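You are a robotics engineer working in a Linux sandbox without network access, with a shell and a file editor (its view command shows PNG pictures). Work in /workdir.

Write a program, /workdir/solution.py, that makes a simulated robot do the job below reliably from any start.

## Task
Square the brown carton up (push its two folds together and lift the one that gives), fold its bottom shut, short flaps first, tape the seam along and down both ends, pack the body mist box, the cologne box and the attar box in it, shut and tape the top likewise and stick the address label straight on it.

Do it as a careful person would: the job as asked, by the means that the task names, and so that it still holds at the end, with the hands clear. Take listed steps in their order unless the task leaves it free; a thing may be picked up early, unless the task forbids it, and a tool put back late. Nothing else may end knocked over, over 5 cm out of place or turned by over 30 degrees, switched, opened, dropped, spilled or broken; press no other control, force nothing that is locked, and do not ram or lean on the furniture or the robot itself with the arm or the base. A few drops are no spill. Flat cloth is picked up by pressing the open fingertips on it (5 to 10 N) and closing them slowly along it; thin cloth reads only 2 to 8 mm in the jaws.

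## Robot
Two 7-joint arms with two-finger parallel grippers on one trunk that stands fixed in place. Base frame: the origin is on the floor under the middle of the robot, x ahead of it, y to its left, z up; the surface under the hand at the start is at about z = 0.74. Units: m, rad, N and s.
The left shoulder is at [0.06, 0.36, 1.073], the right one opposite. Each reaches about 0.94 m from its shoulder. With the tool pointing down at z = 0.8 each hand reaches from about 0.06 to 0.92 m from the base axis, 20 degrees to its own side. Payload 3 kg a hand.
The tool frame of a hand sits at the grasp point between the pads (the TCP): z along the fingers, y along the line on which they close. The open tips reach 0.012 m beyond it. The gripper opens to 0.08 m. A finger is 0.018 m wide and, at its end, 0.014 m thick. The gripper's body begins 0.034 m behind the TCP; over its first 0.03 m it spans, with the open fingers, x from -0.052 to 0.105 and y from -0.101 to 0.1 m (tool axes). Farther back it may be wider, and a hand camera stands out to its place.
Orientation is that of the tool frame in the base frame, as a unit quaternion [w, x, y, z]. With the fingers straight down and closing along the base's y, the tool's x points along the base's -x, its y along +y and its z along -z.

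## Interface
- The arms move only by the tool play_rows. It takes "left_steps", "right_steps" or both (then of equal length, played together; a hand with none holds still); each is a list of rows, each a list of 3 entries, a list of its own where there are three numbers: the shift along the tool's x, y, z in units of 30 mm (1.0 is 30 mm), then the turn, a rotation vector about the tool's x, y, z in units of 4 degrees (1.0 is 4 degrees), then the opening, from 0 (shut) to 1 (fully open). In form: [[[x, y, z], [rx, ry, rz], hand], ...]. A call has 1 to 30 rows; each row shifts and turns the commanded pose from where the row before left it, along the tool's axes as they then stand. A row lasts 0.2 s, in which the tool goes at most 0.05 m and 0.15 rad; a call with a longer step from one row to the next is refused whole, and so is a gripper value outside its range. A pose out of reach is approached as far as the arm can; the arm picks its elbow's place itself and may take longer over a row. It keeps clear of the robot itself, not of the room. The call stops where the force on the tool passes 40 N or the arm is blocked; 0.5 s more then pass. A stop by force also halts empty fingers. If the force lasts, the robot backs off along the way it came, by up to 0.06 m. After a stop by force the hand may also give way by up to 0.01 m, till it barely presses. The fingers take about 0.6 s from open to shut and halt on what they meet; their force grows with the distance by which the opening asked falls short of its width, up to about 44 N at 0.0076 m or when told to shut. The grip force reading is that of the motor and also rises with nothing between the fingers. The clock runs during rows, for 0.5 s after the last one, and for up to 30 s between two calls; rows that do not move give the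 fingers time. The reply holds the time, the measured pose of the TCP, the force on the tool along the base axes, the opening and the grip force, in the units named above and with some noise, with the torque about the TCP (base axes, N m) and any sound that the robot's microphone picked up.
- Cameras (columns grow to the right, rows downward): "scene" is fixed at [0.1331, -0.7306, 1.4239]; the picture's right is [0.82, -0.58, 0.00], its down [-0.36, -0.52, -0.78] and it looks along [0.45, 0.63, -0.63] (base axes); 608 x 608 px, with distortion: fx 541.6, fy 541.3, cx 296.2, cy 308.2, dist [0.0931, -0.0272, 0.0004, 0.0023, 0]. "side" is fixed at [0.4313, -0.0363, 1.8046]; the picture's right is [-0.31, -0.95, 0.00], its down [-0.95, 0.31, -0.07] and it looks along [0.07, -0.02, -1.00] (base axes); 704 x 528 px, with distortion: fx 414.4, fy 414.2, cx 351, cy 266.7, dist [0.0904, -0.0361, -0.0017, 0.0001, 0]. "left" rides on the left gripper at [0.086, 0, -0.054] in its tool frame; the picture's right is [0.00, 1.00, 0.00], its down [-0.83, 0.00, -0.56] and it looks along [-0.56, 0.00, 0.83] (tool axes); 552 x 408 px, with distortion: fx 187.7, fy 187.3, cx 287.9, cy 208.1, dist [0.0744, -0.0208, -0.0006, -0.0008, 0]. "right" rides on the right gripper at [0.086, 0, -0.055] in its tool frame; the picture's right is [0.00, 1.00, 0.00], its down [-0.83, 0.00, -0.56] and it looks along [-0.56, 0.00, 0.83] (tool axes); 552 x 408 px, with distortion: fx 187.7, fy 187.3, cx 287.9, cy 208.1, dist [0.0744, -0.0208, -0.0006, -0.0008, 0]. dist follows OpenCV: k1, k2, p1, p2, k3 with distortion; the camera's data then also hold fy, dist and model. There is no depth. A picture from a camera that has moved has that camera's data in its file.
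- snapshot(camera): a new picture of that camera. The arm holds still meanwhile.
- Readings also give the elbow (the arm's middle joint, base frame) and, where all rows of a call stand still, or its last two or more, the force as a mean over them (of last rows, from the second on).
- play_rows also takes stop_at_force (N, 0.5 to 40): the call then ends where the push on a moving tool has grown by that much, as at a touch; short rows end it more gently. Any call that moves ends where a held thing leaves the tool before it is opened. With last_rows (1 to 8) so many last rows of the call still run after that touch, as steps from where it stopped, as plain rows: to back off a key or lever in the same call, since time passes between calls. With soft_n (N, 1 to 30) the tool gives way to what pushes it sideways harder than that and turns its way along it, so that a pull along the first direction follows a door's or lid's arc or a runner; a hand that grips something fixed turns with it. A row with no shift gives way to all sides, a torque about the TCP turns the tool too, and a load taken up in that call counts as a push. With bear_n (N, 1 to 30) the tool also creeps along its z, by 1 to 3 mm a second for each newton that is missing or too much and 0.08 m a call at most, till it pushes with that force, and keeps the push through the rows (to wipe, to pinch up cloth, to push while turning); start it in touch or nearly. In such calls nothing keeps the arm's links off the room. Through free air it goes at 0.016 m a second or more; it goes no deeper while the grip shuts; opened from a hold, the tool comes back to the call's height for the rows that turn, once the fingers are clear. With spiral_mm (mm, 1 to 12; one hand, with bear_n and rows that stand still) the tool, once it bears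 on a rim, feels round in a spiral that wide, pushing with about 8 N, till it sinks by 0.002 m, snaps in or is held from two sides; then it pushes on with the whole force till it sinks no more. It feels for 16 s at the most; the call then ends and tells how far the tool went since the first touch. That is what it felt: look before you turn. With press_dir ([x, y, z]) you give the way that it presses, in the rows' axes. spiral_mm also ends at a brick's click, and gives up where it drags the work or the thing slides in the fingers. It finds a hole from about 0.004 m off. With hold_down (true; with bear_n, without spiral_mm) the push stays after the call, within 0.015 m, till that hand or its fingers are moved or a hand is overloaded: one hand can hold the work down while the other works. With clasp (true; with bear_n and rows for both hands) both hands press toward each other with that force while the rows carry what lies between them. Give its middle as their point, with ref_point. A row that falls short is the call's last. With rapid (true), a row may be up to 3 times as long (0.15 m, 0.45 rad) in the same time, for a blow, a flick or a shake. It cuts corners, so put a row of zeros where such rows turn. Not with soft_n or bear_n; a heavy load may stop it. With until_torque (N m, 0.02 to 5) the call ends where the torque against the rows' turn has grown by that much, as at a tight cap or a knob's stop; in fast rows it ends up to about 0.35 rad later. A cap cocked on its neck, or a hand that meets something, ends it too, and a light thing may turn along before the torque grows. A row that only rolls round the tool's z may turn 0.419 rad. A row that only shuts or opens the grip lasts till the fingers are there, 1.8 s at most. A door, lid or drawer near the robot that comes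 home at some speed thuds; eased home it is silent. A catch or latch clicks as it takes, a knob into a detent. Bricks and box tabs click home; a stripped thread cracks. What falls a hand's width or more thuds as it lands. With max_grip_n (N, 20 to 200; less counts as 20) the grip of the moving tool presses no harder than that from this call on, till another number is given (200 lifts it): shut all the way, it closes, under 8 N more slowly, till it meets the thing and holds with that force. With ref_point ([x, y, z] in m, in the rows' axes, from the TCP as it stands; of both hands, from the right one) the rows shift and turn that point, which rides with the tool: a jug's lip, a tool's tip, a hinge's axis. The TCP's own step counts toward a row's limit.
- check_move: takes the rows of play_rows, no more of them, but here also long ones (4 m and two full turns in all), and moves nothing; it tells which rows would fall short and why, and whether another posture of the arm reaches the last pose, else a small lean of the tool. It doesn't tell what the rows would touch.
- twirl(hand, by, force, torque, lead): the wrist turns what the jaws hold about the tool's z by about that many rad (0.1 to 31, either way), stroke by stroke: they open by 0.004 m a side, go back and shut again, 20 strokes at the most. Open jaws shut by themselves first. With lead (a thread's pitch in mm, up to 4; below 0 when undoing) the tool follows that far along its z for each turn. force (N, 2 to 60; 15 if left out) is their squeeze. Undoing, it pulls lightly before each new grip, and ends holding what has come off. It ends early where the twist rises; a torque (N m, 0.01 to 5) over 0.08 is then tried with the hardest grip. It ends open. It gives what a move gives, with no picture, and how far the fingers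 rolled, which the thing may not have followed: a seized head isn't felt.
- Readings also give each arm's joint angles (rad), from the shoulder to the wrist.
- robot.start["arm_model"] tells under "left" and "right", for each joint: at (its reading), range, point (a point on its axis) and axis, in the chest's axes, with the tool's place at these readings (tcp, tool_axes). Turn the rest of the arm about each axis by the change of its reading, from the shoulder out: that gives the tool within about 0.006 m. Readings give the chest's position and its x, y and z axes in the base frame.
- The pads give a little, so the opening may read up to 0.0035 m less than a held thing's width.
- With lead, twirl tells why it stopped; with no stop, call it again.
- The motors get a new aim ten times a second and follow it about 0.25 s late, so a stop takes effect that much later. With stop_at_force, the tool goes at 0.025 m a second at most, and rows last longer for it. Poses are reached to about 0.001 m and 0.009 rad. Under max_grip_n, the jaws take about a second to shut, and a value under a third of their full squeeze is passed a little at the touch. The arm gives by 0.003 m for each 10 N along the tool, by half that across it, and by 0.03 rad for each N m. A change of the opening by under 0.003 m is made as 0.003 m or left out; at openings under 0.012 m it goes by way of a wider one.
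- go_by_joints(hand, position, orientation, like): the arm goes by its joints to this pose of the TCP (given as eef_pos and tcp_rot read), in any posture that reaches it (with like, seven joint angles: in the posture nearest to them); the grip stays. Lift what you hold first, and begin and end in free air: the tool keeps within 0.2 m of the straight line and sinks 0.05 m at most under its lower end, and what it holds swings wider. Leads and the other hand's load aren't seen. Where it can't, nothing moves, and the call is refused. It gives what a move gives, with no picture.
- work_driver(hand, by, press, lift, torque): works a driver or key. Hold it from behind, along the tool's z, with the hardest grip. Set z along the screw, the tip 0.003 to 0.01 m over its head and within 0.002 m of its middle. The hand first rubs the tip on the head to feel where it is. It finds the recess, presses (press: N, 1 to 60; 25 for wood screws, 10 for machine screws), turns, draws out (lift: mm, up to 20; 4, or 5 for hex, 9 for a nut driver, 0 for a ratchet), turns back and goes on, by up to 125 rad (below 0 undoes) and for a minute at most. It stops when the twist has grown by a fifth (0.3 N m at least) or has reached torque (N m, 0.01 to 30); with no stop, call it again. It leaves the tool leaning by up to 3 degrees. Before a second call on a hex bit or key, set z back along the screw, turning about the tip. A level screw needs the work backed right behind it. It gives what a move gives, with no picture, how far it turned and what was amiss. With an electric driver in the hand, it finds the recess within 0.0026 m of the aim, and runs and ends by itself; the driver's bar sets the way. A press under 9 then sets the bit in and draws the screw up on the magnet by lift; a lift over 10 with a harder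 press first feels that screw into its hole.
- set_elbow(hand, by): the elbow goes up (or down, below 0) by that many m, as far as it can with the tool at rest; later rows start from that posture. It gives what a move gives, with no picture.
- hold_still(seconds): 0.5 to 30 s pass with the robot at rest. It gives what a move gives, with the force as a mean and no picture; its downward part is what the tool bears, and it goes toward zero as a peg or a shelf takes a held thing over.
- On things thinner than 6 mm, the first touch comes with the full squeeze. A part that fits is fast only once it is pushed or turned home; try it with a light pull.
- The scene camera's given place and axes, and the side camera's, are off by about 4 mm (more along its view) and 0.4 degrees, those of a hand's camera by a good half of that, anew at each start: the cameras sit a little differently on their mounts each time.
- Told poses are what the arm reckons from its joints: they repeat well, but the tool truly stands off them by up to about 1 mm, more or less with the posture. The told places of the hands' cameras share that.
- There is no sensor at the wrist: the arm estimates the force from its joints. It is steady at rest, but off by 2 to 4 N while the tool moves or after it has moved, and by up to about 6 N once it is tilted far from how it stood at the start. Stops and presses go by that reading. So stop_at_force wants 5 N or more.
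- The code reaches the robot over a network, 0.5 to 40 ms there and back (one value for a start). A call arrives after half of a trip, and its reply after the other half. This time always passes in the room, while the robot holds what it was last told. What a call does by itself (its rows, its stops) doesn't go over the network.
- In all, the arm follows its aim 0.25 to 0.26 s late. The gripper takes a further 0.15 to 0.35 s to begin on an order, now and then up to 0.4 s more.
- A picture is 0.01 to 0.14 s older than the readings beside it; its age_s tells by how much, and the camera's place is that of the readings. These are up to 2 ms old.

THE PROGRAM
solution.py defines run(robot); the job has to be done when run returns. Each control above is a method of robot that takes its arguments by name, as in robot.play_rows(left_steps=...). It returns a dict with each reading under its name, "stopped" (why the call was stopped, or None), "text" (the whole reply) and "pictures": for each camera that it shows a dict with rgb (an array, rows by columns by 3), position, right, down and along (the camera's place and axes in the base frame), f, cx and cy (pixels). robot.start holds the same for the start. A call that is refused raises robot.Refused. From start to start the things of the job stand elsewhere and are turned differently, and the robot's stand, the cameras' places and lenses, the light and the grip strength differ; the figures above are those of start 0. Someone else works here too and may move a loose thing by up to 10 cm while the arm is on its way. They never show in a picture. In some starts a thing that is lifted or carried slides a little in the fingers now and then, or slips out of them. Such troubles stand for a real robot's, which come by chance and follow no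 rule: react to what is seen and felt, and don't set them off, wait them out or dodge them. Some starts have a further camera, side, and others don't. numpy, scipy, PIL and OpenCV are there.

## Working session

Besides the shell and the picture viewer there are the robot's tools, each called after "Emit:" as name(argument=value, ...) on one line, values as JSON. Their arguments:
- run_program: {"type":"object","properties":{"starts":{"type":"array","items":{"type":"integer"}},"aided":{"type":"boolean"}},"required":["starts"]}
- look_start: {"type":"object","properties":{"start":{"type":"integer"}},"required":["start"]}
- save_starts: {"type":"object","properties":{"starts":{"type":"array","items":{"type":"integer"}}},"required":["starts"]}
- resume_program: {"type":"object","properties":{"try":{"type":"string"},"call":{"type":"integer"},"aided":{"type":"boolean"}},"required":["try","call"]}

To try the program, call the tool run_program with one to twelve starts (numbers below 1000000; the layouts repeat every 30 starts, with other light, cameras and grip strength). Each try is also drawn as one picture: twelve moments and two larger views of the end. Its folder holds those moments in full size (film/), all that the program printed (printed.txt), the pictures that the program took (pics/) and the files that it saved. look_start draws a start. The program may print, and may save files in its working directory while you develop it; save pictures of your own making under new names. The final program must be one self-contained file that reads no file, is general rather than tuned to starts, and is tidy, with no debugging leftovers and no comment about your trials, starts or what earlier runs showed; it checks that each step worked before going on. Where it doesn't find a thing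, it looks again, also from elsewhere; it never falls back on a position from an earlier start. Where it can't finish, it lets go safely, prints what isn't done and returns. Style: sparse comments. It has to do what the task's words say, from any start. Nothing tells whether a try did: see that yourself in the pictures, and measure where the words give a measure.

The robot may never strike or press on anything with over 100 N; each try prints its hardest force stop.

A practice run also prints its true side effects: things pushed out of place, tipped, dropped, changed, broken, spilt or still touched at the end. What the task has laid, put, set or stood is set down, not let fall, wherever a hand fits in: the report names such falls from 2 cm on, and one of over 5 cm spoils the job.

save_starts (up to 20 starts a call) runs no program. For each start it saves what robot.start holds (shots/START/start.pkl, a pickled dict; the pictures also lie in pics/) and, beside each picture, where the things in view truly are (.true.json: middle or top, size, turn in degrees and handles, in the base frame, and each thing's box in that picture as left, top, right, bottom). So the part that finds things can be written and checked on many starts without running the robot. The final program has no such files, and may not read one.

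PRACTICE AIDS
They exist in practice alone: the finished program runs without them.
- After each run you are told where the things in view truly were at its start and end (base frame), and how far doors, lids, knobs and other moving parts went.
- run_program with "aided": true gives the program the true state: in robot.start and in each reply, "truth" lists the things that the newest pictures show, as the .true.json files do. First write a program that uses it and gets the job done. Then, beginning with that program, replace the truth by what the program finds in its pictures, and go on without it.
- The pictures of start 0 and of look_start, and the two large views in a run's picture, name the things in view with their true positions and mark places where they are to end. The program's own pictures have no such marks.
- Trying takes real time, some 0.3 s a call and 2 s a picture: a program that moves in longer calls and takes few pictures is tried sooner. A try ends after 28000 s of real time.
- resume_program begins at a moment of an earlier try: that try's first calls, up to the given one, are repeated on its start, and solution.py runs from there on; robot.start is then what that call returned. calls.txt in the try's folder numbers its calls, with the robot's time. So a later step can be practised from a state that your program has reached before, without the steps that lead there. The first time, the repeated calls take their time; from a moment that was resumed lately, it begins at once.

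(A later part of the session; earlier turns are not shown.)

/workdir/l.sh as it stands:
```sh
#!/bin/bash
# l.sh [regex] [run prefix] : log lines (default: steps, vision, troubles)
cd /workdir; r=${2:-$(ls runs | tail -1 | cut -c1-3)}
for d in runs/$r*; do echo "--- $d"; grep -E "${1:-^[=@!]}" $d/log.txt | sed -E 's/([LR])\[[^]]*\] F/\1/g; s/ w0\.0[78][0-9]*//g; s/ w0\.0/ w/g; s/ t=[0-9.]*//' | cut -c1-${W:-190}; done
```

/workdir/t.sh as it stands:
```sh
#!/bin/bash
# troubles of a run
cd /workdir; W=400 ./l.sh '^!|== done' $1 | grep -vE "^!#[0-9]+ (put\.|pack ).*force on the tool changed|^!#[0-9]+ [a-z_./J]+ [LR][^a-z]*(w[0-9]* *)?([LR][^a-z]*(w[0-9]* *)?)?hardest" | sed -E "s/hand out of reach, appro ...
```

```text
truly, parts that move: brown carton back top flap turns from 90 (shut) to 0 (open) degrees: 0 at the start, 0 to 0 on the way, 0 at the end; brown carton right top flap turns from 90 (shut) to 0 (open) degrees: -0 at the start, -1.4 to -0 on the way, -1.4 at the end; brown carton back wall turns from 90 (shut) to 0 (open) degrees: 178 at the start, 45 to 178 on the way, 95.6 at the end; brown carton front top flap turns from 90 (shut) to 0 (open) degrees: 0 at the start, 0 to 2.5 on the way, 1.2 at the end; brown carton left top flap turns from 90 (shut) to 0 (open) degrees: 0 at the start, 0 to 0 on the way, 0 at the end; brown carton right wall turns from 90 (shut) to 0 (open) degrees: 2 at the start, 2 to 135 on the way, 84.4 at the end; brown carton left wall turns from 90 (shut) to 0 (open) degrees: 2 at the start, 2 to 135 on the way, 84.4 at the end; brown carton back bottom flap turns from 90 (shut) to 0 (open) degrees: 0 at the start, 0 to 0 on the way, 0 at the end
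Stopped at 1 squaring the carton up not found: flat carton

start 113: the program ran to its end; ended at 988 s after 553 calls; force stops 0; side effects: body mist box was let fall 2 cm into its place; cologne box was let fall 2 cm into its place; picture: runs/077_start113/film.png
truly, at the start (base frame, m): brown carton middle [0.419, -0.173, 0.742], turned -60.0 degrees; body mist box middle [0.336, 0.11, 0.758], turned 32.0 degrees; brown carton inside top [0.38, -0.195, 0.813], turned -60.0 degrees; cologne box middle [0.5, 0.032, 0.758], turned -38.0 degrees; attar box middle [0.44, 0.257, 0.758], turned -176.0 degrees; address label middle [0.634, 0.026, 0.815], turned -61.0 degrees; brown carton back top flap middle [0.563, -0.251, 0.751], turned to 0.0 degrees (shut 90.0, open 0.0); brown carton back wall middle [0.489, -0.294, 0.751], turned to 178.0 degrees (shut 90.0, open 0.0); brown carton back bottom flap middle [0.414, -0.337, 0.751], turned to 0.0 degrees (shut 90.0, open 0.0); brown carton front top flap middle [0.494, -0.13, 0.742], turned to 0.0 degrees (shut 90.0, open 0.0); label feeder middle [0.672, 0.047, 0.777], turned -61.0 degrees; brown carton left top flap middle [0.475, -0.105, 0.748], turned to 0.0 degrees (shut 90.0, open 0.0); brown carton left wall middle [0.404, -0.147, 0.748], turned to 2.0 degrees (shut 90.0, open 0.0); brown carton front bottom flap middle [0.344, -0.216, 0.742], turned to 0.0 degrees (shut 90.0, open 0.0); brown carton left bottom flap middle [0.332, -0.188, 0.748], turned to 0.0 degrees (shut 90.0, open 0.0); carton leaflet middle [0.827, -0.306, 0.873], turned -86.0 degrees
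truly, at the end (base frame, m): brown carton middle [0.464, 0.034, 0.792], turned -160.0 degrees; body mist box middle [0.384, 0.089, 0.765], turned 19.0 degrees; brown carton inside top [0.439, 0.102, 0.748], turned -160.0 degrees; cologne box middle [0.489, 0.122, 0.765], turned 25.0 degrees; address label middle [0.451, 0.072, 0.845], turned -71.0 degrees; brown carton back top flap middle [0.426, 0.136, 0.843], turned to 90.3 degrees (shut 90.0, open 0.0); brown carton left top flap middle [0.5, 0.125, 0.839], turned to 90.0 degrees (shut 90.0, open 0.0); brown carton back wall middle [0.413, 0.169, 0.792], turned to 90.1 degrees (shut 90.0, open 0.0); brown carton left wall middle [0.534, 0.137, 0.792], turned to 89.9 degrees (shut 90.0, open 0.0); brown carton front top flap middle [0.451, 0.068, 0.843], turned to 90.3 degrees (shut 90.0, open 0.0); brown carton right top flap middle [0.377, 0.079, 0.839], turned to 90.0 degrees (shut 90.0, open 0.0); red tape gun middle [0.45, -0.572, 0.769], turned -4.0 degrees; brown carton left bottom flap middle [0.5, 0.125, 0.745], turned to 89.7 degrees (shut 90.0, open 0.0); brown carton back bottom flap middle [0.426, 0.136, 0.742], turned to 90.0 degrees (shut 90.0, open 0.0); brown carton right wall middle [0.343, 0.066, 0.792], turned to 89.9 degrees (shut 90.0, open 0.0); carton leaflet middle [0.827, -0.306, 0.873], turned -86.0 degrees
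truly, parts that move: brown carton back top flap turns from 90 (shut) to 0 (open) degrees: 0 at the start, -78.8 to 90.3 on the way, 90.3 at the end; brown carton back wall turns from 90 (shut) to 0 (open) degrees: 178 at the start, 45 to 178 on the way, 90.1 at the end; brown carton back bottom flap turns from 90 (shut) to 0 (open) degrees: 0 at the start, -1.4 to 90.4 on the way, 90 at the end; brown carton front top flap turns from 90 (shut) to 0 (open) degrees: 0 at the start, -79 to 90.3 on the way, 90.3 at the end; brown carton left top flap turns from 90 (shut) to 0 (open) degrees: 0 at the start, -98 to 140.7 on the way, 90 at the end; brown carton left wall turns from 90 (shut) to 0 (open) degrees: 2 at the start, 2 to 135 on the way, 89.9 at the end; brown carton front bottom flap turns from 90 (shut) to 0 (open) degrees: 0 at the start, -1.4 to 90.4 on the way, 90 at the end; brown carton left bottom flap turns from 90 (shut) to 0 (open) degrees: 0 at the start, 0 to 154.2 on the way, 89.7 at the end

start 114: the program ran to its end; ended at 1269 s after 673 calls; force stops 0; side effects: body mist box was let fall 2 cm into its place; picture: runs/077_start114/film.png
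truly, at the start (base frame, m): brown carton middle [0.431, -0.185, 0.742], turned -104.0 degrees; body mist box middle [0.354, 0.035, 0.758], turned -152.0 degrees; brown carton inside top [0.388, -0.174, 0.813], turned -104.0 degrees; cologne box middle [0.569, 0.084, 0.758], turned 153.0 degrees; attar box middle [0.359, 0.159, 0.758], turned 115.0 degrees; address label middle [0.606, -0.088, 0.815], turned -70.0 degrees; brown carton back top flap middle [0.481, -0.341, 0.751], turned to 0.0 degrees (shut 90.0, open 0.0); brown carton front top flap middle [0.515, -0.206, 0.742], turned to 0.0 degrees (shut 90.0, open 0.0); brown carton left top flap middle [0.519, -0.175, 0.748], turned to 0.0 degrees (shut 90.0, open 0.0); brown carton right top flap middle [0.47, -0.37, 0.744], turned to -0.0 degrees (shut 90.0, open 0.0); label feeder middle [0.646, -0.074, 0.777], turned -70.0 degrees; carton leaflet middle [0.87, -0.301, 0.873], turned -100.0 degrees; brown carton back wall middle [0.397, -0.32, 0.751], turned to 178.0 degrees (shut 90.0, open 0.0); brown carton left wall middle [0.439, -0.155, 0.748], turned to 2.0 degrees (shut 90.0, open 0.0); brown carton right wall middle [0.39, -0.35, 0.744], turned to 2.0 degrees (shut 90.0, open 0.0); brown carton back bottom flap middle [0.313, -0.299, 0.751], turned to 0.0 degrees (shut 90.0, open 0.0)
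truly, at the end (base frame, m): brown carton middle [0.489, 0.011, 0.792], turned -165.0 degrees; body mist box middle [0.414, 0.075, 0.765], turned -167.0 degrees; brown carton inside top [0.471, 0.081, 0.748], turned -165.0 degrees; cologne box middle [0.522, 0.098, 0.765], turned 20.0 degrees; attar box middle [0.465, 0.089, 0.761], turned -166.0 degrees; address label middle [0.48, 0.05, 0.845], turned -77.0 degrees; brown carton back top flap middle [0.462, 0.116, 0.843], turned to 90.3 degrees (shut 90.0, open 0.0); brown carton left top flap middle [0.535, 0.098, 0.839], turned to 90.0 degrees (shut 90.0, open 0.0); brown carton back wall middle [0.453, 0.15, 0.792], turned to 90.0 degrees (shut 90.0, open 0.0); brown carton right top flap middle [0.407, 0.064, 0.839], turned to 90.0 degrees (shut 90.0, open 0.0); brown carton front top flap middle [0.48, 0.046, 0.843], turned to 90.3 degrees (shut 90.0, open 0.0); brown carton left wall middle [0.569, 0.107, 0.792], turned to 90.0 degrees (shut 90.0, open 0.0); brown carton back bottom flap middle [0.462, 0.116, 0.742], turned to 90.0 degrees (shut 90.0, open 0.0); brown carton right wall middle [0.372, 0.055, 0.792], turned to 90.0 degrees (shut 90.0, open 0.0); brown carton left bottom flap middle [0.535, 0.098, 0.745], turned to 89.7 degrees (shut 90.0, open 0.0); red tape gun middle [0.492, -0.638, 0.769], turned 22.0 degrees
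truly, parts that move: brown carton back top flap turns from 90 (shut) to 0 (open) degrees: 0 at the start, -79.9 to 90.3 on the way, 90.3 at the end; brown carton front top flap turns from 90 (shut) to 0 (open) degrees: 0 at the start, -78.4 to 90.4 on the way, 90.3 at the end; brown carton left top flap turns from 90 (shut) to 0 (open) degrees: 0 at the start, -98.6 to 140.8 on the way, 90 at the end; brown carton right top flap turns from 90 (shut) to 0 (open) degrees: -0 at the start, -98.3 to 140.6 on the way, 90 at the end; brown carton back wall turns from 90 (shut) to 0 (open) degrees: 178 at the start, 45 to 178 on the way, 90 at the end; brown carton left wall turns from 90 (shut) to 0 (open) degrees: 2 at the start, 2 to 135 on the way, 90 at the end; brown carton right wall turns from 90 (shut) to 0 (open) degrees: 2 at the start, 2 to 135 on the way, 90 at the end; brown carton back bottom flap turns from 90 (shut) to 0 (open) degrees: 0 at the start, 0 to 90.3 on the way, 90 at the end

start 115: the program ran to its end; ended at 1010 s after 570 calls; force stops 0; side effects: none; picture: runs/077_start115/film.png
truly, at the start (base frame, m): brown carton middle [0.454, -0.103, 0.742], turned -66.0 degrees; body mist box middle [0.377, 0.074, 0.758], turned -92.0 degrees; brown carton inside top [0.414, -0.122, 0.813], turned -66.0 degrees; cologne box middle [0.371, 0.17, 0.758], turned 127.0 degrees; attar box middle [0.496, 0.188, 0.758], turned -136.0 degrees; address label middle [0.635, 0.029, 0.815], turned -50.0 degrees; label feeder middle [0.668, 0.056, 0.777], turned -50.0 degrees; brown carton back top flap middle [0.591, -0.195, 0.751], turned to 0.0 degrees (shut 90.0, open 0.0); brown carton back wall middle [0.512, -0.231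, 0.751], turned to 178.0 degrees (shut 90.0, open 0.0); brown carton front top flap middle [0.533, -0.067, 0.742], turned to 0.0 degrees (shut 90.0, open 0.0); brown carton back bottom flap middle [0.434, -0.266, 0.751], turned to 0.0 degrees (shut 90.0, open 0.0); brown carton left top flap middle [0.517, -0.042, 0.748], turned to 0.0 degrees (shut 90.0, open 0.0); brown carton left wall middle [0.442, -0.076, 0.748], turned to 2.0 degrees (shut 90.0, open 0.0); carton leaflet middle [0.922, -0.287, 0.873], turned -91.0 degrees; brown carton front bottom flap middle [0.376, -0.139, 0.742], turned to 0.0 degrees (shut 90.0, open 0.0); brown carton left bottom flap middle [0.367, -0.11, 0.748], turned to 0.0 degrees (shut 90.0, open 0.0)
truly, at the end (base frame, m): brown carton middle [0.49, 0.1, 0.792], turned -179.0 degrees; body mist box middle [0.434, 0.176, 0.765], turned 179.0 degrees; brown carton inside top [0.488, 0.171, 0.748], turned -179.0 degrees; cologne box middle [0.544, 0.173, 0.765], turned 7.0 degrees; attar box middle [0.486, 0.18, 0.761], turned -1.0 degrees; address label middle [0.49, 0.139, 0.845], turned -90.0 degrees; brown carton back top flap middle [0.487, 0.208, 0.843], turned to 90.3 degrees (shut 90.0, open 0.0); brown carton right top flap middle [0.422, 0.17, 0.839], turned to 89.9 degrees (shut 90.0, open 0.0); brown carton left top flap middle [0.554, 0.173, 0.839], turned to 89.9 degrees (shut 90.0, open 0.0); brown carton back wall middle [0.486, 0.243, 0.792], turned to 90.1 degrees (shut 90.0, open 0.0); brown carton front top flap middle [0.489, 0.135, 0.843], turned to 90.3 degrees (shut 90.0, open 0.0); brown carton right wall middle [0.386, 0.169, 0.792], turned to 89.9 degrees (shut 90.0, open 0.0); brown carton left wall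 middle [0.59, 0.174, 0.792], turned to 89.9 degrees (shut 90.0, open 0.0); brown carton back bottom flap middle [0.487, 0.208, 0.742], turned to 90.0 degrees (shut 90.0, open 0.0); brown carton left bottom flap middle [0.554, 0.173, 0.745], turned to 89.7 degrees (shut 90.0, open 0.0); brown carton front bottom flap middle [0.489, 0.135, 0.742], turned to 90.0 degrees (shut 90.0, open 0.0)
truly, parts that move: brown carton back top flap turns from 90 (shut) to 0 (open) degrees: 0 at the start, -78.3 to 90.3 on the way, 90.3 at the end; brown carton back wall turns from 90 (shut) to 0 (open) degrees: 178 at the start, 45 to 178 on the way, 90.1 at the end; brown carton front top flap turns from 90 (shut) to 0 (open) degrees: 0 at the start, -79.3 to 90.3 on the way, 90.3 at the end; brown carton back bottom flap turns from 90 (shut) to 0 (open) degrees: 0 at the start, -1.5 to 90.4 on the way, 90 at the end; brown carton left top flap turns from 90 (shut) to 0 (open) degrees: 0 at the start, -97.3 to 140.7 on the way, 89.9 at the end; brown carton left wall turns from 90 (shut) to 0 (open) degrees: 2 at the start, 2 to 135 on the way, 89.9 at the end; brown carton front bottom flap turns from 90 (shut) to 0 (open) degrees: 0 at the start, -1.1 to 90.4 on the way, 90 at the end; brown carton left bottom flap turns from 90 (shut) to 0 (open) degrees: 0 at the start, 0 to 153.2 on the way, 89.7 at the end

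start 116: the program ran to its end; ended at 1039 s after 569 calls; force stops 0; side effects: none; picture: runs/077_start116/film.png
truly, at the start (base frame, m): brown carton middle [0.655, -0.212, 0.742], turned -102.0 degrees; body mist box middle [0.61, 0.053, 0.758], turned -56.0 degrees; brown carton inside top [0.612, -0.203, 0.813], turned -102.0 degrees; cologne box middle [0.767, 0.071, 0.758], turned -84.0 degrees; attar box middle [0.665, 0.176, 0.758], turned -170.0 degrees; address label middle [0.857, -0.074, 0.815], turned -80.0 degrees; brown carton back bottom flap middle [0.542, -0.331, 0.751], turned to 0.0 degrees (shut 90.0, open 0.0); brown carton back wall middle [0.627, -0.349, 0.751], turned to 178.0 degrees (shut 90.0, open 0.0); brown carton front bottom flap middle [0.571, -0.194, 0.742], turned to 0.0 degrees (shut 90.0, open 0.0); brown carton left bottom flap middle [0.581, -0.165, 0.748], turned to 0.0 degrees (shut 90.0, open 0.0); brown carton left wall middle [0.661, -0.182, 0.748], turned to 2.0 degrees (shut 90.0, open 0.0); brown carton back top flap middle [0.711, -0.367, 0.751], turned to 0.0 degrees (shut 90.0, open 0.0); brown carton front top flap middle [0.74, -0.23, 0.742], turned to 0.0 degrees (shut 90.0, open 0.0); brown carton left top flap middle [0.742, -0.199, 0.748], turned to 0.0 degrees (shut 90.0, open 0.0)
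truly, at the end (base frame, m): brown carton middle [0.585, -0.224, 0.792], turned 176.0 degrees; body mist box middle [0.534, -0.142, 0.765], turned 174.0 degrees; brown carton inside top [0.591, -0.152, 0.748], turned 176.0 degrees; cologne box middle [0.644, -0.152, 0.765], turned -179.0 degrees; attar box middle [0.588, -0.142, 0.761], turned 176.0 degrees; address label middle [0.589, -0.183, 0.845], turned -92.0 degrees; brown carton front top flap middle [0.588, -0.188, 0.843], turned to 90.3 degrees (shut 90.0, open 0.0); brown carton right top flap middle [0.525, -0.147, 0.839], turned to 89.9 degrees (shut 90.0, open 0.0); brown carton back top flap middle [0.593, -0.116, 0.843], turned to 90.3 degrees (shut 90.0, open 0.0); brown carton right wall middle [0.489, -0.145, 0.792], turned to 89.9 degrees (shut 90.0, open 0.0); brown carton left top flap middle [0.657, -0.157, 0.839], turned to 89.9 degrees (shut 90.0, open 0.0); brown carton front bottom flap middle [0.588, -0.188, 0.742], turned to 90.0 degrees (shut 90.0, open 0.0); brown carton left wall middle [0.692, -0.16, 0.792], turned to 89.9 degrees (shut 90.0, open 0.0); brown carton back wall middle [0.596, -0.08, 0.792], turned to 90.1 degrees (shut 90.0, open 0.0); brown carton left bottom flap middle [0.657, -0.157, 0.745], turned to 89.7 degrees (shut 90.0, open 0.0); brown carton back bottom flap middle [0.593, -0.116, 0.742], turned to 90.0 degrees (shut 90.0, open 0.0)
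truly, parts that move: brown carton back bottom flap turns from 90 (shut) to 0 (open) degrees: 0 at the start, 0 to 90.4 on the way, 90 at the end; brown carton back wall turns from 90 (shut) to 0 (open) degrees: 178 at the start, 45 to 178 on the way, 90.1 at the end; brown carton front bottom flap turns from 90 (shut) to 0 (open) degrees: 0 at the start, -0.1 to 90.3 on the way, 90 at the end; brown carton left bottom flap turns from 90 (shut) to 0 (open) degrees: 0 at the start, 0 to 150.6 on the way, 89.7 at the end; brown carton left wall turns from 90 (shut) to 0 (open) degrees: 2 at the start, 2 to 135 on the way, 89.9 at the end; brown carton back top flap turns from 90 (shut) to 0 (open) degrees: 0 at the start, -80.1 to 90.3 on the way, 90.3 at the end; brown carton front top flap turns from 90 (shut) to 0 (open) degrees: 0 at the start, -77 to 90.3 on the way, 90.3 at the end; brown carton left top flap turns from 90 (shut) to 0 (open) degrees: 0 at the start, -97.7 to 140.7 on the way, 89.9 at the end

start 117: the program ran to its end; ended at 1991 s after 966 calls; force stops 5, the hardest at 51 N; side effects: wk label is still touched; picture: runs/077_start117/film.png
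truly, at the start (base frame, m): brown carton middle [0.42, -0.178, 0.742], turned -66.0 degrees; body mist box middle [0.481, 0.156, 0.758], turned -20.0 degrees; brown carton inside top [0.379, -0.196, 0.813], turned -66.0 degrees; cologne box middle [0.364, 0.192, 0.758], turned -170.0 degrees; attar box middle [0.486, 0.021, 0.758], turned 97.0 degrees; address label middle [0.634, 0.032, 0.815], turned -118.0 degrees; brown carton back top flap middle [0.556, -0.269, 0.751], turned to 0.0 degrees (shut 90.0, open 0.0); brown carton back wall middle [0.478, -0.305, 0.751], turned to 178.0 degrees (shut 90.0, open 0.0); label feeder middle [0.672, 0.012, 0.777], turned -118.0 degrees; brown carton right wall middle [0.49, -0.333, 0.744], turned to 2.0 degrees (shut 90.0, open 0.0); brown carton back bottom flap middle [0.399, -0.341, 0.751], turned to 0.0 degrees (shut 90.0, open 0.0); brown carton right bottom flap middle [0.415, -0.366, 0.744], turned to -0.0 degrees (shut 90.0, open 0.0); brown carton front top flap middle [0.498, -0.142, 0.742], turned to 0.0 degrees (shut 90.0, open 0.0); brown carton left top flap middle [0.482, -0.116, 0.748], turned to 0.0 degrees (shut 90.0, open 0.0); brown carton left wall middle [0.407, -0.15, 0.748], turned to 2.0 degrees (shut 90.0, open 0.0); brown carton front bottom flap middle [0.341, -0.213, 0.742], turned to 0.0 degrees (shut 90.0, open 0.0)
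truly, at the end (base frame, m): brown carton middle [0.486, 0.1, 0.792], turned -179.0 degrees; body mist box middle [0.43, 0.177, 0.765], turned 0.0 degrees; brown carton inside top [0.485, 0.171, 0.748], turned -179.0 degrees; cologne box middle [0.54, 0.175, 0.765], turned -174.0 degrees; attar box middle [0.483, 0.183, 0.761], turned 1.0 degrees; address label middle [0.634, 0.032, 0.815], turned -118.0 degrees; label feeder middle [0.672, 0.012, 0.777], turned -118.0 degrees; red tape gun middle [0.698, -0.11, 0.768], turned -27.0 degrees; brown carton front top flap middle [0.486, 0.128, 0.865], turned to 52.9 degrees (shut 90.0, open 0.0); brown carton left wall middle [0.587, 0.174, 0.792], turned to 89.9 degrees (shut 90.0, open 0.0); brown carton left top flap middle [0.551, 0.173, 0.841], turned to 87.0 degrees (shut 90.0, open 0.0); brown carton front bottom flap middle [0.486, 0.135, 0.742], turned to 90.0 degrees (shut 90.0, open 0.0); brown carton left bottom flap middle [0.551, 0.173, 0.745], turned to 89.7 degrees (shut 90.0, open 0.0); brown carton back top flap middle [0.484, 0.215, 0.865], turned to 52.9 degrees (shut 90.0, open 0.0); brown carton right top flap middle [0.419, 0.17, 0.841], turned to 87.0 degrees (shut 90.0, open 0.0); brown carton back bottom flap middle [0.484, 0.208, 0.742], turned to 90.0 degrees (shut 90.0, open 0.0)
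truly, parts that move: brown carton back top flap turns from 90 (shut) to 0 (open) degrees: 0 at the start, -78.9 to 90.3 on the way, 52.9 at the end; brown carton back wall turns from 90 (shut) to 0 (open) degrees: 178 at the start, 45 to 178 on the way, 90.1 at the end; brown carton right wall turns from 90 (shut) to 0 (open) degrees: 2 at the start, 2 to 135 on the way, 89.9 at the end; brown carton back bottom flap turns from 90 (shut) to 0 (open) degrees: 0 at the start, -1.3 to 90.3 on the way, 90 at the end; brown carton right bottom flap turns from 90 (shut) to 0 (open) degrees: -0 at the start, -0 to 157.1 on the way, 89.8 at the end; brown carton front top flap turns from 90 (shut) to 0 (open) degrees: 0 at the start, -79.9 to 90.3 on the way, 52.9 at the end; brown carton left top flap turns from 90 (shut) to 0 (open) degrees: 0 at the start, -97.7 to 140.3 on the way, 87 at the end; brown carton left wall turns from 90 (shut) to 0 (open) degrees: 2 at the start, 2 to 135 on the way, 89.9 at the end
Stopped at 10 shutting and taping the top Failed('stopped in row 2 (right hand): the force on the tool passed its limit at 48 N (the readings

start 118: the program ran to its end; ended at 806 s after 427 calls; force stops 0; side effects: none; picture: runs/077_start118/film.png
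truly, at the start (base frame, m): brown carton middle [0.577, -0.218, 0.742], turned -106.0 degrees; body mist box middle [0.639, -0.031, 0.758], turned 97.0 degrees; brown carton inside top [0.534, -0.206, 0.813], turned -106.0 degrees; cologne box middle [0.586, 0.174, 0.758], turned 45.0 degrees; attar box middle [0.462, 0.038, 0.758], turned 43.0 degrees; address label middle [0.76, -0.007, 0.815], turned -102.0 degrees; brown carton back wall middle [0.538, -0.352, 0.751], turned to 178.0 degrees (shut 90.0, open 0.0); brown carton back bottom flap middle [0.455, -0.328, 0.751], turned to 0.0 degrees (shut 90.0, open 0.0); brown carton right wall middle [0.53, -0.382, 0.744], turned to 2.0 degrees (shut 90.0, open 0.0); brown carton right bottom flap middle [0.451, -0.359, 0.744], turned to -0.0 degrees (shut 90.0, open 0.0); brown carton back top flap middle [0.621, -0.376, 0.751], turned to 0.0 degrees (shut 90.0, open 0.0); brown carton right top flap middle [0.609, -0.404, 0.744], turned to -0.0 degrees (shut 90.0, open 0.0); brown carton front bottom flap middle [0.494, -0.194, 0.742], turned to 0.0 degrees (shut 90.0, open 0.0); brown carton left wall middle [0.585, -0.189, 0.748], turned to 2.0 degrees (shut 90.0, open 0.0); brown carton left bottom flap middle [0.506, -0.166, 0.748], turned to 0.0 degrees (shut 90.0, open 0.0); brown carton front top flap middle [0.66, -0.242, 0.742], turned to 0.0 degrees (shut 90.0, open 0.0)
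truly, at the end (base frame, m): brown carton middle [0.476, -0.017, 0.861], turned -158.0 degrees; body mist box middle [0.821, 0.315, 0.758], turned -180.0 degrees; brown carton inside top [0.502, -0.083, 0.906], turned -158.0 degrees; cologne box middle [0.46, 0.313, 0.758], turned 135.0 degrees; attar box middle [0.79, 0.164, 0.758], turned 0.0 degrees; address label middle [0.76, -0.007, 0.815], turned -102.0 degrees; brown carton left bottom flap middle [0.567, -0.059, 0.908], turned to 89.7 degrees (shut 90.0, open 0.0); brown carton left wall middle [0.6, -0.045, 0.861], turned to 92.5 degrees (shut 90.0, open 0.0); label feeder middle [0.802, -0.016, 0.777], turned -102.0 degrees; brown carton back bottom flap middle [0.522, -0.115, 0.912], turned to 90.0 degrees (shut 90.0, open 0.0); red tape gun middle [0.927, -0.152, 0.767], turned -114.0 degrees; brown carton back wall middle [0.535, -0.148, 0.861], turned to 87.5 degrees (shut 90.0, open 0.0); brown carton front bottom flap middle [0.489, -0.05, 0.912], turned to 90.0 degrees (shut 90.0, open 0.0); brown carton left top flap middle [0.6, -0.045, 0.779], turned to 0.0 degrees (shut 90.0, open 0.0); brown carton right bottom flap middle [0.443, -0.105, 0.908], turned to 89.7 degrees (shut 90.0, open 0.0); brown carton back top flap middle [0.534, -0.147, 0.775], turned to 1.8 degrees (shut 90.0, open 0.0)
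truly, parts that move: brown carton back wall turns from 90 (shut) to 0 (open) degrees: 178 at the start, 45 to 178 on the way, 87.5 at the end; brown carton back bottom flap turns from 90 (shut) to 0 (open) degrees: 0 at the start, 0 to 90.3 on the way, 90 at the end; brown carton right wall turns from 90 (shut) to 0 (open) degrees: 2 at the start, 2 to 135 on the way, 92.5 at the end; brown carton right bottom flap turns from 90 (shut) to 0 (open) degrees: -0 at the start, -0 to 152.9 on the way, 89.7 at the end; brown carton back top flap turns from 90 (shut) to 0 (open) degrees: 0 at the start, 0 to 11.3 on the way, 1.8 at the end; brown carton right top flap turns from 90 (shut) to 0 (open) degrees: -0 at the start, -0 to -0 on the way, -0 at the end; brown carton front bottom flap turns from 90 (shut) to 0 (open) degrees: 0 at the start, 0 to 90.3 on the way, 90 at the end; brown carton left wall turns from 90 (shut) to 0 (open) degrees: 2 at the start, 2 to 135 on the way, 92.5 at the end
Stopped at 3 shutting and taping the bottom Failed('a pose was out of reach')

start 119: the program ran to its end; ended at 968 s after 535 calls; force stops 1, the hardest at 40 N; side effects: none; picture: runs/077_start119/film.png
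truly, at the start (base frame, m): brown carton middle [0.495, -0.19, 0.742], turned -90.0 degrees; body mist box middle [0.433, -0.021, 0.758], turned 74.0 degrees; brown carton inside top [0.45, -0.19, 0.813], turned -90.0 degrees; cologne box middle [0.574, -0.021, 0.758], turned 149.0 degrees; attar box middle [0.436, 0.154, 0.758], turned 40.0 degrees; address label middle [0.688, -0.06, 0.815], turned -90.0 degrees; brown carton back bottom flap middle [0.409, -0.33, 0.751], turned to 0.0 degrees (shut 90.0, open 0.0); brown carton back wall middle [0.495, -0.33, 0.751], turned to 178.0 degrees (shut 90.0, open 0.0); brown carton front bottom flap middle [0.409, -0.19, 0.742], turned to 0.0 degrees (shut 90.0, open 0.0); brown carton left bottom flap middle [0.412, -0.16, 0.748], turned to 0.0 degrees (shut 90.0, open 0.0); brown carton left wall middle [0.495, -0.16, 0.748], turned to 2.0 degrees (shut 90.0, open 0.0); brown carton right bottom flap middle [0.412, -0.36, 0.744], turned to -0.0 degrees (shut 90.0, open 0.0); brown carton right wall middle [0.495, -0.36, 0.744], turned to 2.0 degrees (shut 90.0, open 0.0); brown carton back top flap middle [0.581, -0.33, 0.751], turned to 0.0 degrees (shut 90.0, open 0.0); brown carton left top flap middle [0.577, -0.16, 0.748], turned to 0.0 degrees (shut 90.0, open 0.0); brown carton front top flap middle [0.581, -0.19, 0.742], turned to 0.0 degrees (shut 90.0, open 0.0)
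truly, at the end (base frame, m): brown carton middle [0.531, 0.01, 0.792], turned 179.0 degrees; body mist box middle [0.477, 0.087, 0.765], turned -3.0 degrees; brown carton inside top [0.532, 0.082, 0.748], turned 179.0 degrees; cologne box middle [0.587, 0.081, 0.765], turned 4.0 degrees; attar box middle [0.53, 0.09, 0.761], turned -2.0 degrees; address label middle [0.532, 0.048, 0.845], turned -91.0 degrees; brown carton back top flap middle [0.533, 0.118, 0.843], turned to 90.3 degrees (shut 90.0, open 0.0); brown carton back wall middle [0.533, 0.154, 0.792], turned to 90.0 degrees (shut 90.0, open 0.0); brown carton right top flap middle [0.466, 0.083, 0.839], turned to 90.0 degrees (shut 90.0, open 0.0); brown carton left top flap middle [0.598, 0.081, 0.839], turned to 90.0 degrees (shut 90.0, open 0.0); brown carton front top flap middle [0.531, 0.046, 0.843], turned to 90.3 degrees (shut 90.0, open 0.0); brown carton right wall middle [0.43, 0.084, 0.792], turned to 90.0 degrees (shut 90.0, open 0.0); brown carton back bottom flap middle [0.533, 0.118, 0.742], turned to 90.0 degrees (shut 90.0, open 0.0); brown carton left wall middle [0.634, 0.08, 0.792], turned to 90.0 degrees (shut 90.0, open 0.0); red tape gun middle [0.554, -0.605, 0.769], turned 10.0 degrees; brown carton left bottom flap middle [0.598, 0.081, 0.745], turned to 89.7 degrees (shut 90.0, open 0.0)
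truly, parts that move: brown carton back bottom flap turns from 90 (shut) to 0 (open) degrees: 0 at the start, -1.5 to 90.4 on the way, 90 at the end; brown carton back wall turns from 90 (shut) to 0 (open) degrees: 178 at the start, 45 to 178 on the way, 90 at the end; brown carton front bottom flap turns from 90 (shut) to 0 (open) degrees: 0 at the start, -1.5 to 90.4 on the way, 90 at the end; brown carton left bottom flap turns from 90 (shut) to 0 (open) degrees: 0 at the start, 0 to 152.4 on the way, 89.7 at the end; brown carton left wall turns from 90 (shut) to 0 (open) degrees: 2 at the start, 2 to 135 on the way, 90 at the end; brown carton right bottom flap turns from 90 (shut) to 0 (open) degrees: -0 at the start, -0 to 156.5 on the way, 89.7 at the end; brown carton right wall turns from 90 (shut) to 0 (open) degrees: 2 at the start, 2 to 135 on the way, 90 at the end; brown carton back top flap turns from 90 (shut) to 0 (open) degrees: 0 at the start, -78.1 to 90.3 on the way, 90.3 at the end
```

```bash
cd /workdir; ./t.sh 077 | awk '/^runs|^==|start/{c=0} {c++; if(c<=7) print}' | cut -c1-170
```

```text
--- runs/077_start110
!#161 tape.shut R[-2,0,0] w heard: thud SLIPded pose is now the measured one 
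!FAILED SLIP shut tape reach travel
!#214 fetch_gun.find_lost R[1,1,-2] w219 the force on the tool changed by as much as was asked | gun=[503,-638,769]y17t0
== done real 1574
--- runs/077_start111
== done real 1313
--- runs/077_start112
!#92 erect L[2,4,-1] w5 R[3,-4,-1] w5 the force on the tool passed its limit at 40 N (the readings are from after the stop); the commanded pose is | c
!FAILED the force on the tool passed its limit erect both
!#95 put_down.let_go L[0,2,-3] w5 R[0,-4,1] w5 the force on the tool changed by as much as was asked | carton=[538,2,836]y-84t47
!FAILED not found: flat carton erect squeeze lay_out look_at_flat hover survey
!FAILED not found: flat carton erect squeeze lay_out look_at_flat hover survey
!FAILED not found: flat carton erect squeeze lay_out look_at_flat hover survey
--- runs/077_start113
== done real 1312
--- runs/077_start114
!#422 tape.shut R[-1,-1,-1] w heard: thud SLIPded pose is now the measured one 
!FAILED SLIP; the comm shut tape reach rise
!#487 fetch_gun.find_lost R[0,0,-1] right OOR: row 20 (row 20: the arm is stretched; short by 0.004 m and 0.0 rad) 
!FAILED a pose was out of reach park find_lost fetch_gun reach travel
!#490 back_off.let_go L[0,2,-2] R[1,-2,2] right OOR: row 2 (row 2: the arm is stretched; short by 0.005 m and 0.0 rad) 
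!#515 fetch_gun.find_lost R[-3,0,0] w219 the force on the tool changed by as much as was asked; the commanded pose now lies on the row's line, as far 
== done real 1657
--- runs/077_start115
!FAILED the body mist box lies where it cannot be taken for packing pack take_box take hover <lambda> choose_grip
== done real 1320
--- runs/077_start116
== done real 1364
--- runs/077_start117
!#167 tape.shut R[0,-2,0] w heard: thud SLIPded pose is now the measured one 
!FAILED SLIP shut tape reach rise
!#195 grasp.fetch_gun R[-1,-2,1] the force on the tool passed its limit at 40 N (the readings are from after the stop); the commanded pose is  | eafle
!FAILED the force on the tool passed its limit  park find_lost fetch_gun grasp
!#218 grasp.fetch_gun R[0,-1,-2] the force on the tool changed by as much as was asked | eaflet=[901,-379,873]y-90t0
!#232 grasp.fetch_gun R[0,-2,0] the force on the tool changed by as much as was asked | eaflet=[904,-379,873]y-91t0
--- runs/077_start118
!#61 carry.put L[0,-1,1] w105 heard: thud SLIP | attar =[561,74,758]y27t0
!FAILED SLIP park put carry reach travel
!FAILED the roller lost the carton shut tape roll_tape roll
!#260 tape.shut R[-2,0,-2] w heard: thud SLIPded pose is now the measured one 
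!FAILED SLIP; the comm shut tape reach travel
!#287 fetch_gun.find_lost R[-1,0,-1] right OOR: row 1 (row 1: joint 7 at its end (1 is at the shoulder); short by 0.024 m and 0.0 
--- runs/077_start119
!#47 put.park L[0,0,1] w541 the force on the tool passed its limit at 40 N (the readings are from after the stop); the commanded pose is n | cologn=[3
== done real 1288
```

```bash
cd /workdir; for s in 110 114 117 118; do echo "-- $s"; grep -B3 -A9 'tape.shut.*held thing left' runs/077_start$s/log.txt | grep -E 'tape\.shut|take.tape|gun=' | sed -E 's/; the commanded.*(one|far a?|as far)//; s/stopped in //; s/L\[[^R]*R/R/; s/ F\[[^]]*\]//' | cut -c1-150; done; echo -- 112; grep -E '^== 1|^!?#(8[6-9]|9[0-7]) ' runs/077_start112/log.txt | sed -E 's/\(the readings.*pose is//' | cut -c1-240
```

```text
-- 110
#159 take.take_gun t=291.3 R[0.4562,-0.6784,0.8089] w0.0219 | gun=[498,-671,821]y-9t40
#160 tape.shut t=294.0 R[0.4566,-0.6782,1.1477] w0.0219 | gun=[498,-671,1159]y-8t40
!#161 tape.shut t=296.0 R[0.513,-0.4714,1.1483] w0.0 heard: thud row 5 (right hand): the held thing left the tool 
#169 back_off.let_go t=310.4 L[0.4792,0.328,1.1079] w0.045 | gun=[649,-273,767]y-15t176
-- 114
#421 take.take_gun t=783.5 R[0.4595,-0.6662,0.7878] w0.022 | gun=[489,-637,788]y22t0
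!#422 tape.shut t=786.5 R[0.459,-0.6668,1.0804] w0.0 heard: thud row 10 (right hand): the held thing left the tool 
-- 117
#166 take.take_gun t=302.5 R[0.5289,-0.5626,0.7997] w0.0221 | gun=[571,-551,805]y-7t16
!#167 tape.shut t=305.3 R[0.5285,-0.5619,1.09] w0.0 heard: thud row 9 (right hand): the held thing left the tool 
#174 back_off.let_go t=317.3 L[0.4814,0.3289,1.1092] w0.0454 | gun=[738,-362,767]y-91t176
#700 take.take_gun t=1407.4 R[0.5351,-0.5625,0.7997] w0.0221 | gun=[576,-551,805]y-7t16
#701 tape.shut t=1409.5 R[0.5351,-0.5629,1.0796] w0.0221 | gun=[577,-551,1084]y-7t16
!#702 tape.shut t=1411.6 R[0.5923,-0.3334,1.0805] w0.0 row 6 (right hand): the held thing left the tool 
#710 back_off.let_go t=1425.2 L[0.4811,0.3301,1.1089] w0.0448 | gun=[663,-303,769]y-80t0
-- 118
#258 take.take_gun t=447.0 R[0.6357,-0.6028,0.8102] w0.0221 | gun=[678,-599,822]y-12t44
#259 tape.shut t=449.7 R[0.6348,-0.6026,1.148] w0.0221 | gun=[677,-599,1160]y-13t45
!#260 tape.shut t=452.7 R[0.6949,-0.196,1.147] w0.0 heard: thud row 10 (right hand): the held thing left the tool 
-- 112
== 1 squaring the carton up call 7 real 42 b(0.462,-0.020,-149) e(0.445,-0.001,-125) p(0.471,0.111,-152) t(0.438,0.100,-160) t(0.446,0.081,-73)
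#86 squeeze.erect t=140.6 L[0.4336,0.0569,0.7742] F[0,0,2] w0.0497 R[0.4346,-0.3246,0.7759] F[2,1,2] w0.05 
#87 squeeze.erect t=141.9 L[0.4341,0.0568,0.7569] F[0,0,0] w0.0497 R[0.4352,-0.3241,0.7591] F[2,2,1] w0.05 
#88 squeeze.erect t=144.2 L[0.4337,0.047,0.7533] F[2,7,3] w0.0497 R[0.4348,-0.3147,0.7566] F[0,-10,3] w0.05 
#89 squeeze.erect t=145.6 L[0.4343,0.0469,0.7535] F[2,11,1] w0.0497 R[0.4351,-0.3147,0.7654] F[1,-9,0] w0.05 | rw=6
#90 squeeze.erect t=148.1 L[0.4343,0.0469,0.7534] F[2,11,1] w0.0497 R[0.4357,-0.3019,0.8122] F[1,-9,2] w0.05 | rw=26
#91 erect t=153.2 L[0.5149,0.1545,0.9827] F[0,5,0] w0.0497 R[0.5167,-0.1957,0.9879] F[0,-6,-2] w0.05 | carton=[516,46,950]y-90t12 rw=33
!#92 erect t=158.6 L[0.5296,0.086,0.9913] F[2,4,-1] w0.05 R[0.5311,-0.0866,0.9906] F[3,-4,-1] w0.05 stopped in row 23 (right hand): the force on the tool passed its limit at 40 N  | carton=[532,3,926]y-90t47 rw=135
#94 put_down.let_go t=162.4 L[0.5305,0.0862,0.9162] F[1,1,0] w0.0497 R[0.5308,-0.0868,0.9158] F[2,-3,1] w0.05 | carton=[533,4,851]y-89t47
!#95 put_down.let_go t=164.2 L[0.5296,0.0867,0.8946] F[0,2,-3] w0.05 R[0.5307,-0.0874,0.8953] F[0,-4,1] w0.05 stopped in row 6 (right hand): the force on the tool changed by as much as was asked; the commanded pose now lies on the row's lin
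#96 put_down.let_go t=165.7 L[0.53,0.086,0.8946] F[-1,3,-3] w0.05 R[0.531,-0.0872,0.8954] F[1,-6,0] w0.05 
#97 back_off.let_go t=168.1 L[0.5299,0.1253,0.8947] F[0,1,-3] w0.0497 R[0.5304,-0.1258,0.8956] F[3,1,-2] w0.05 | carton=[552,16,791]y-93t24 label=[636,27,811]y-81t2 rw=85
```

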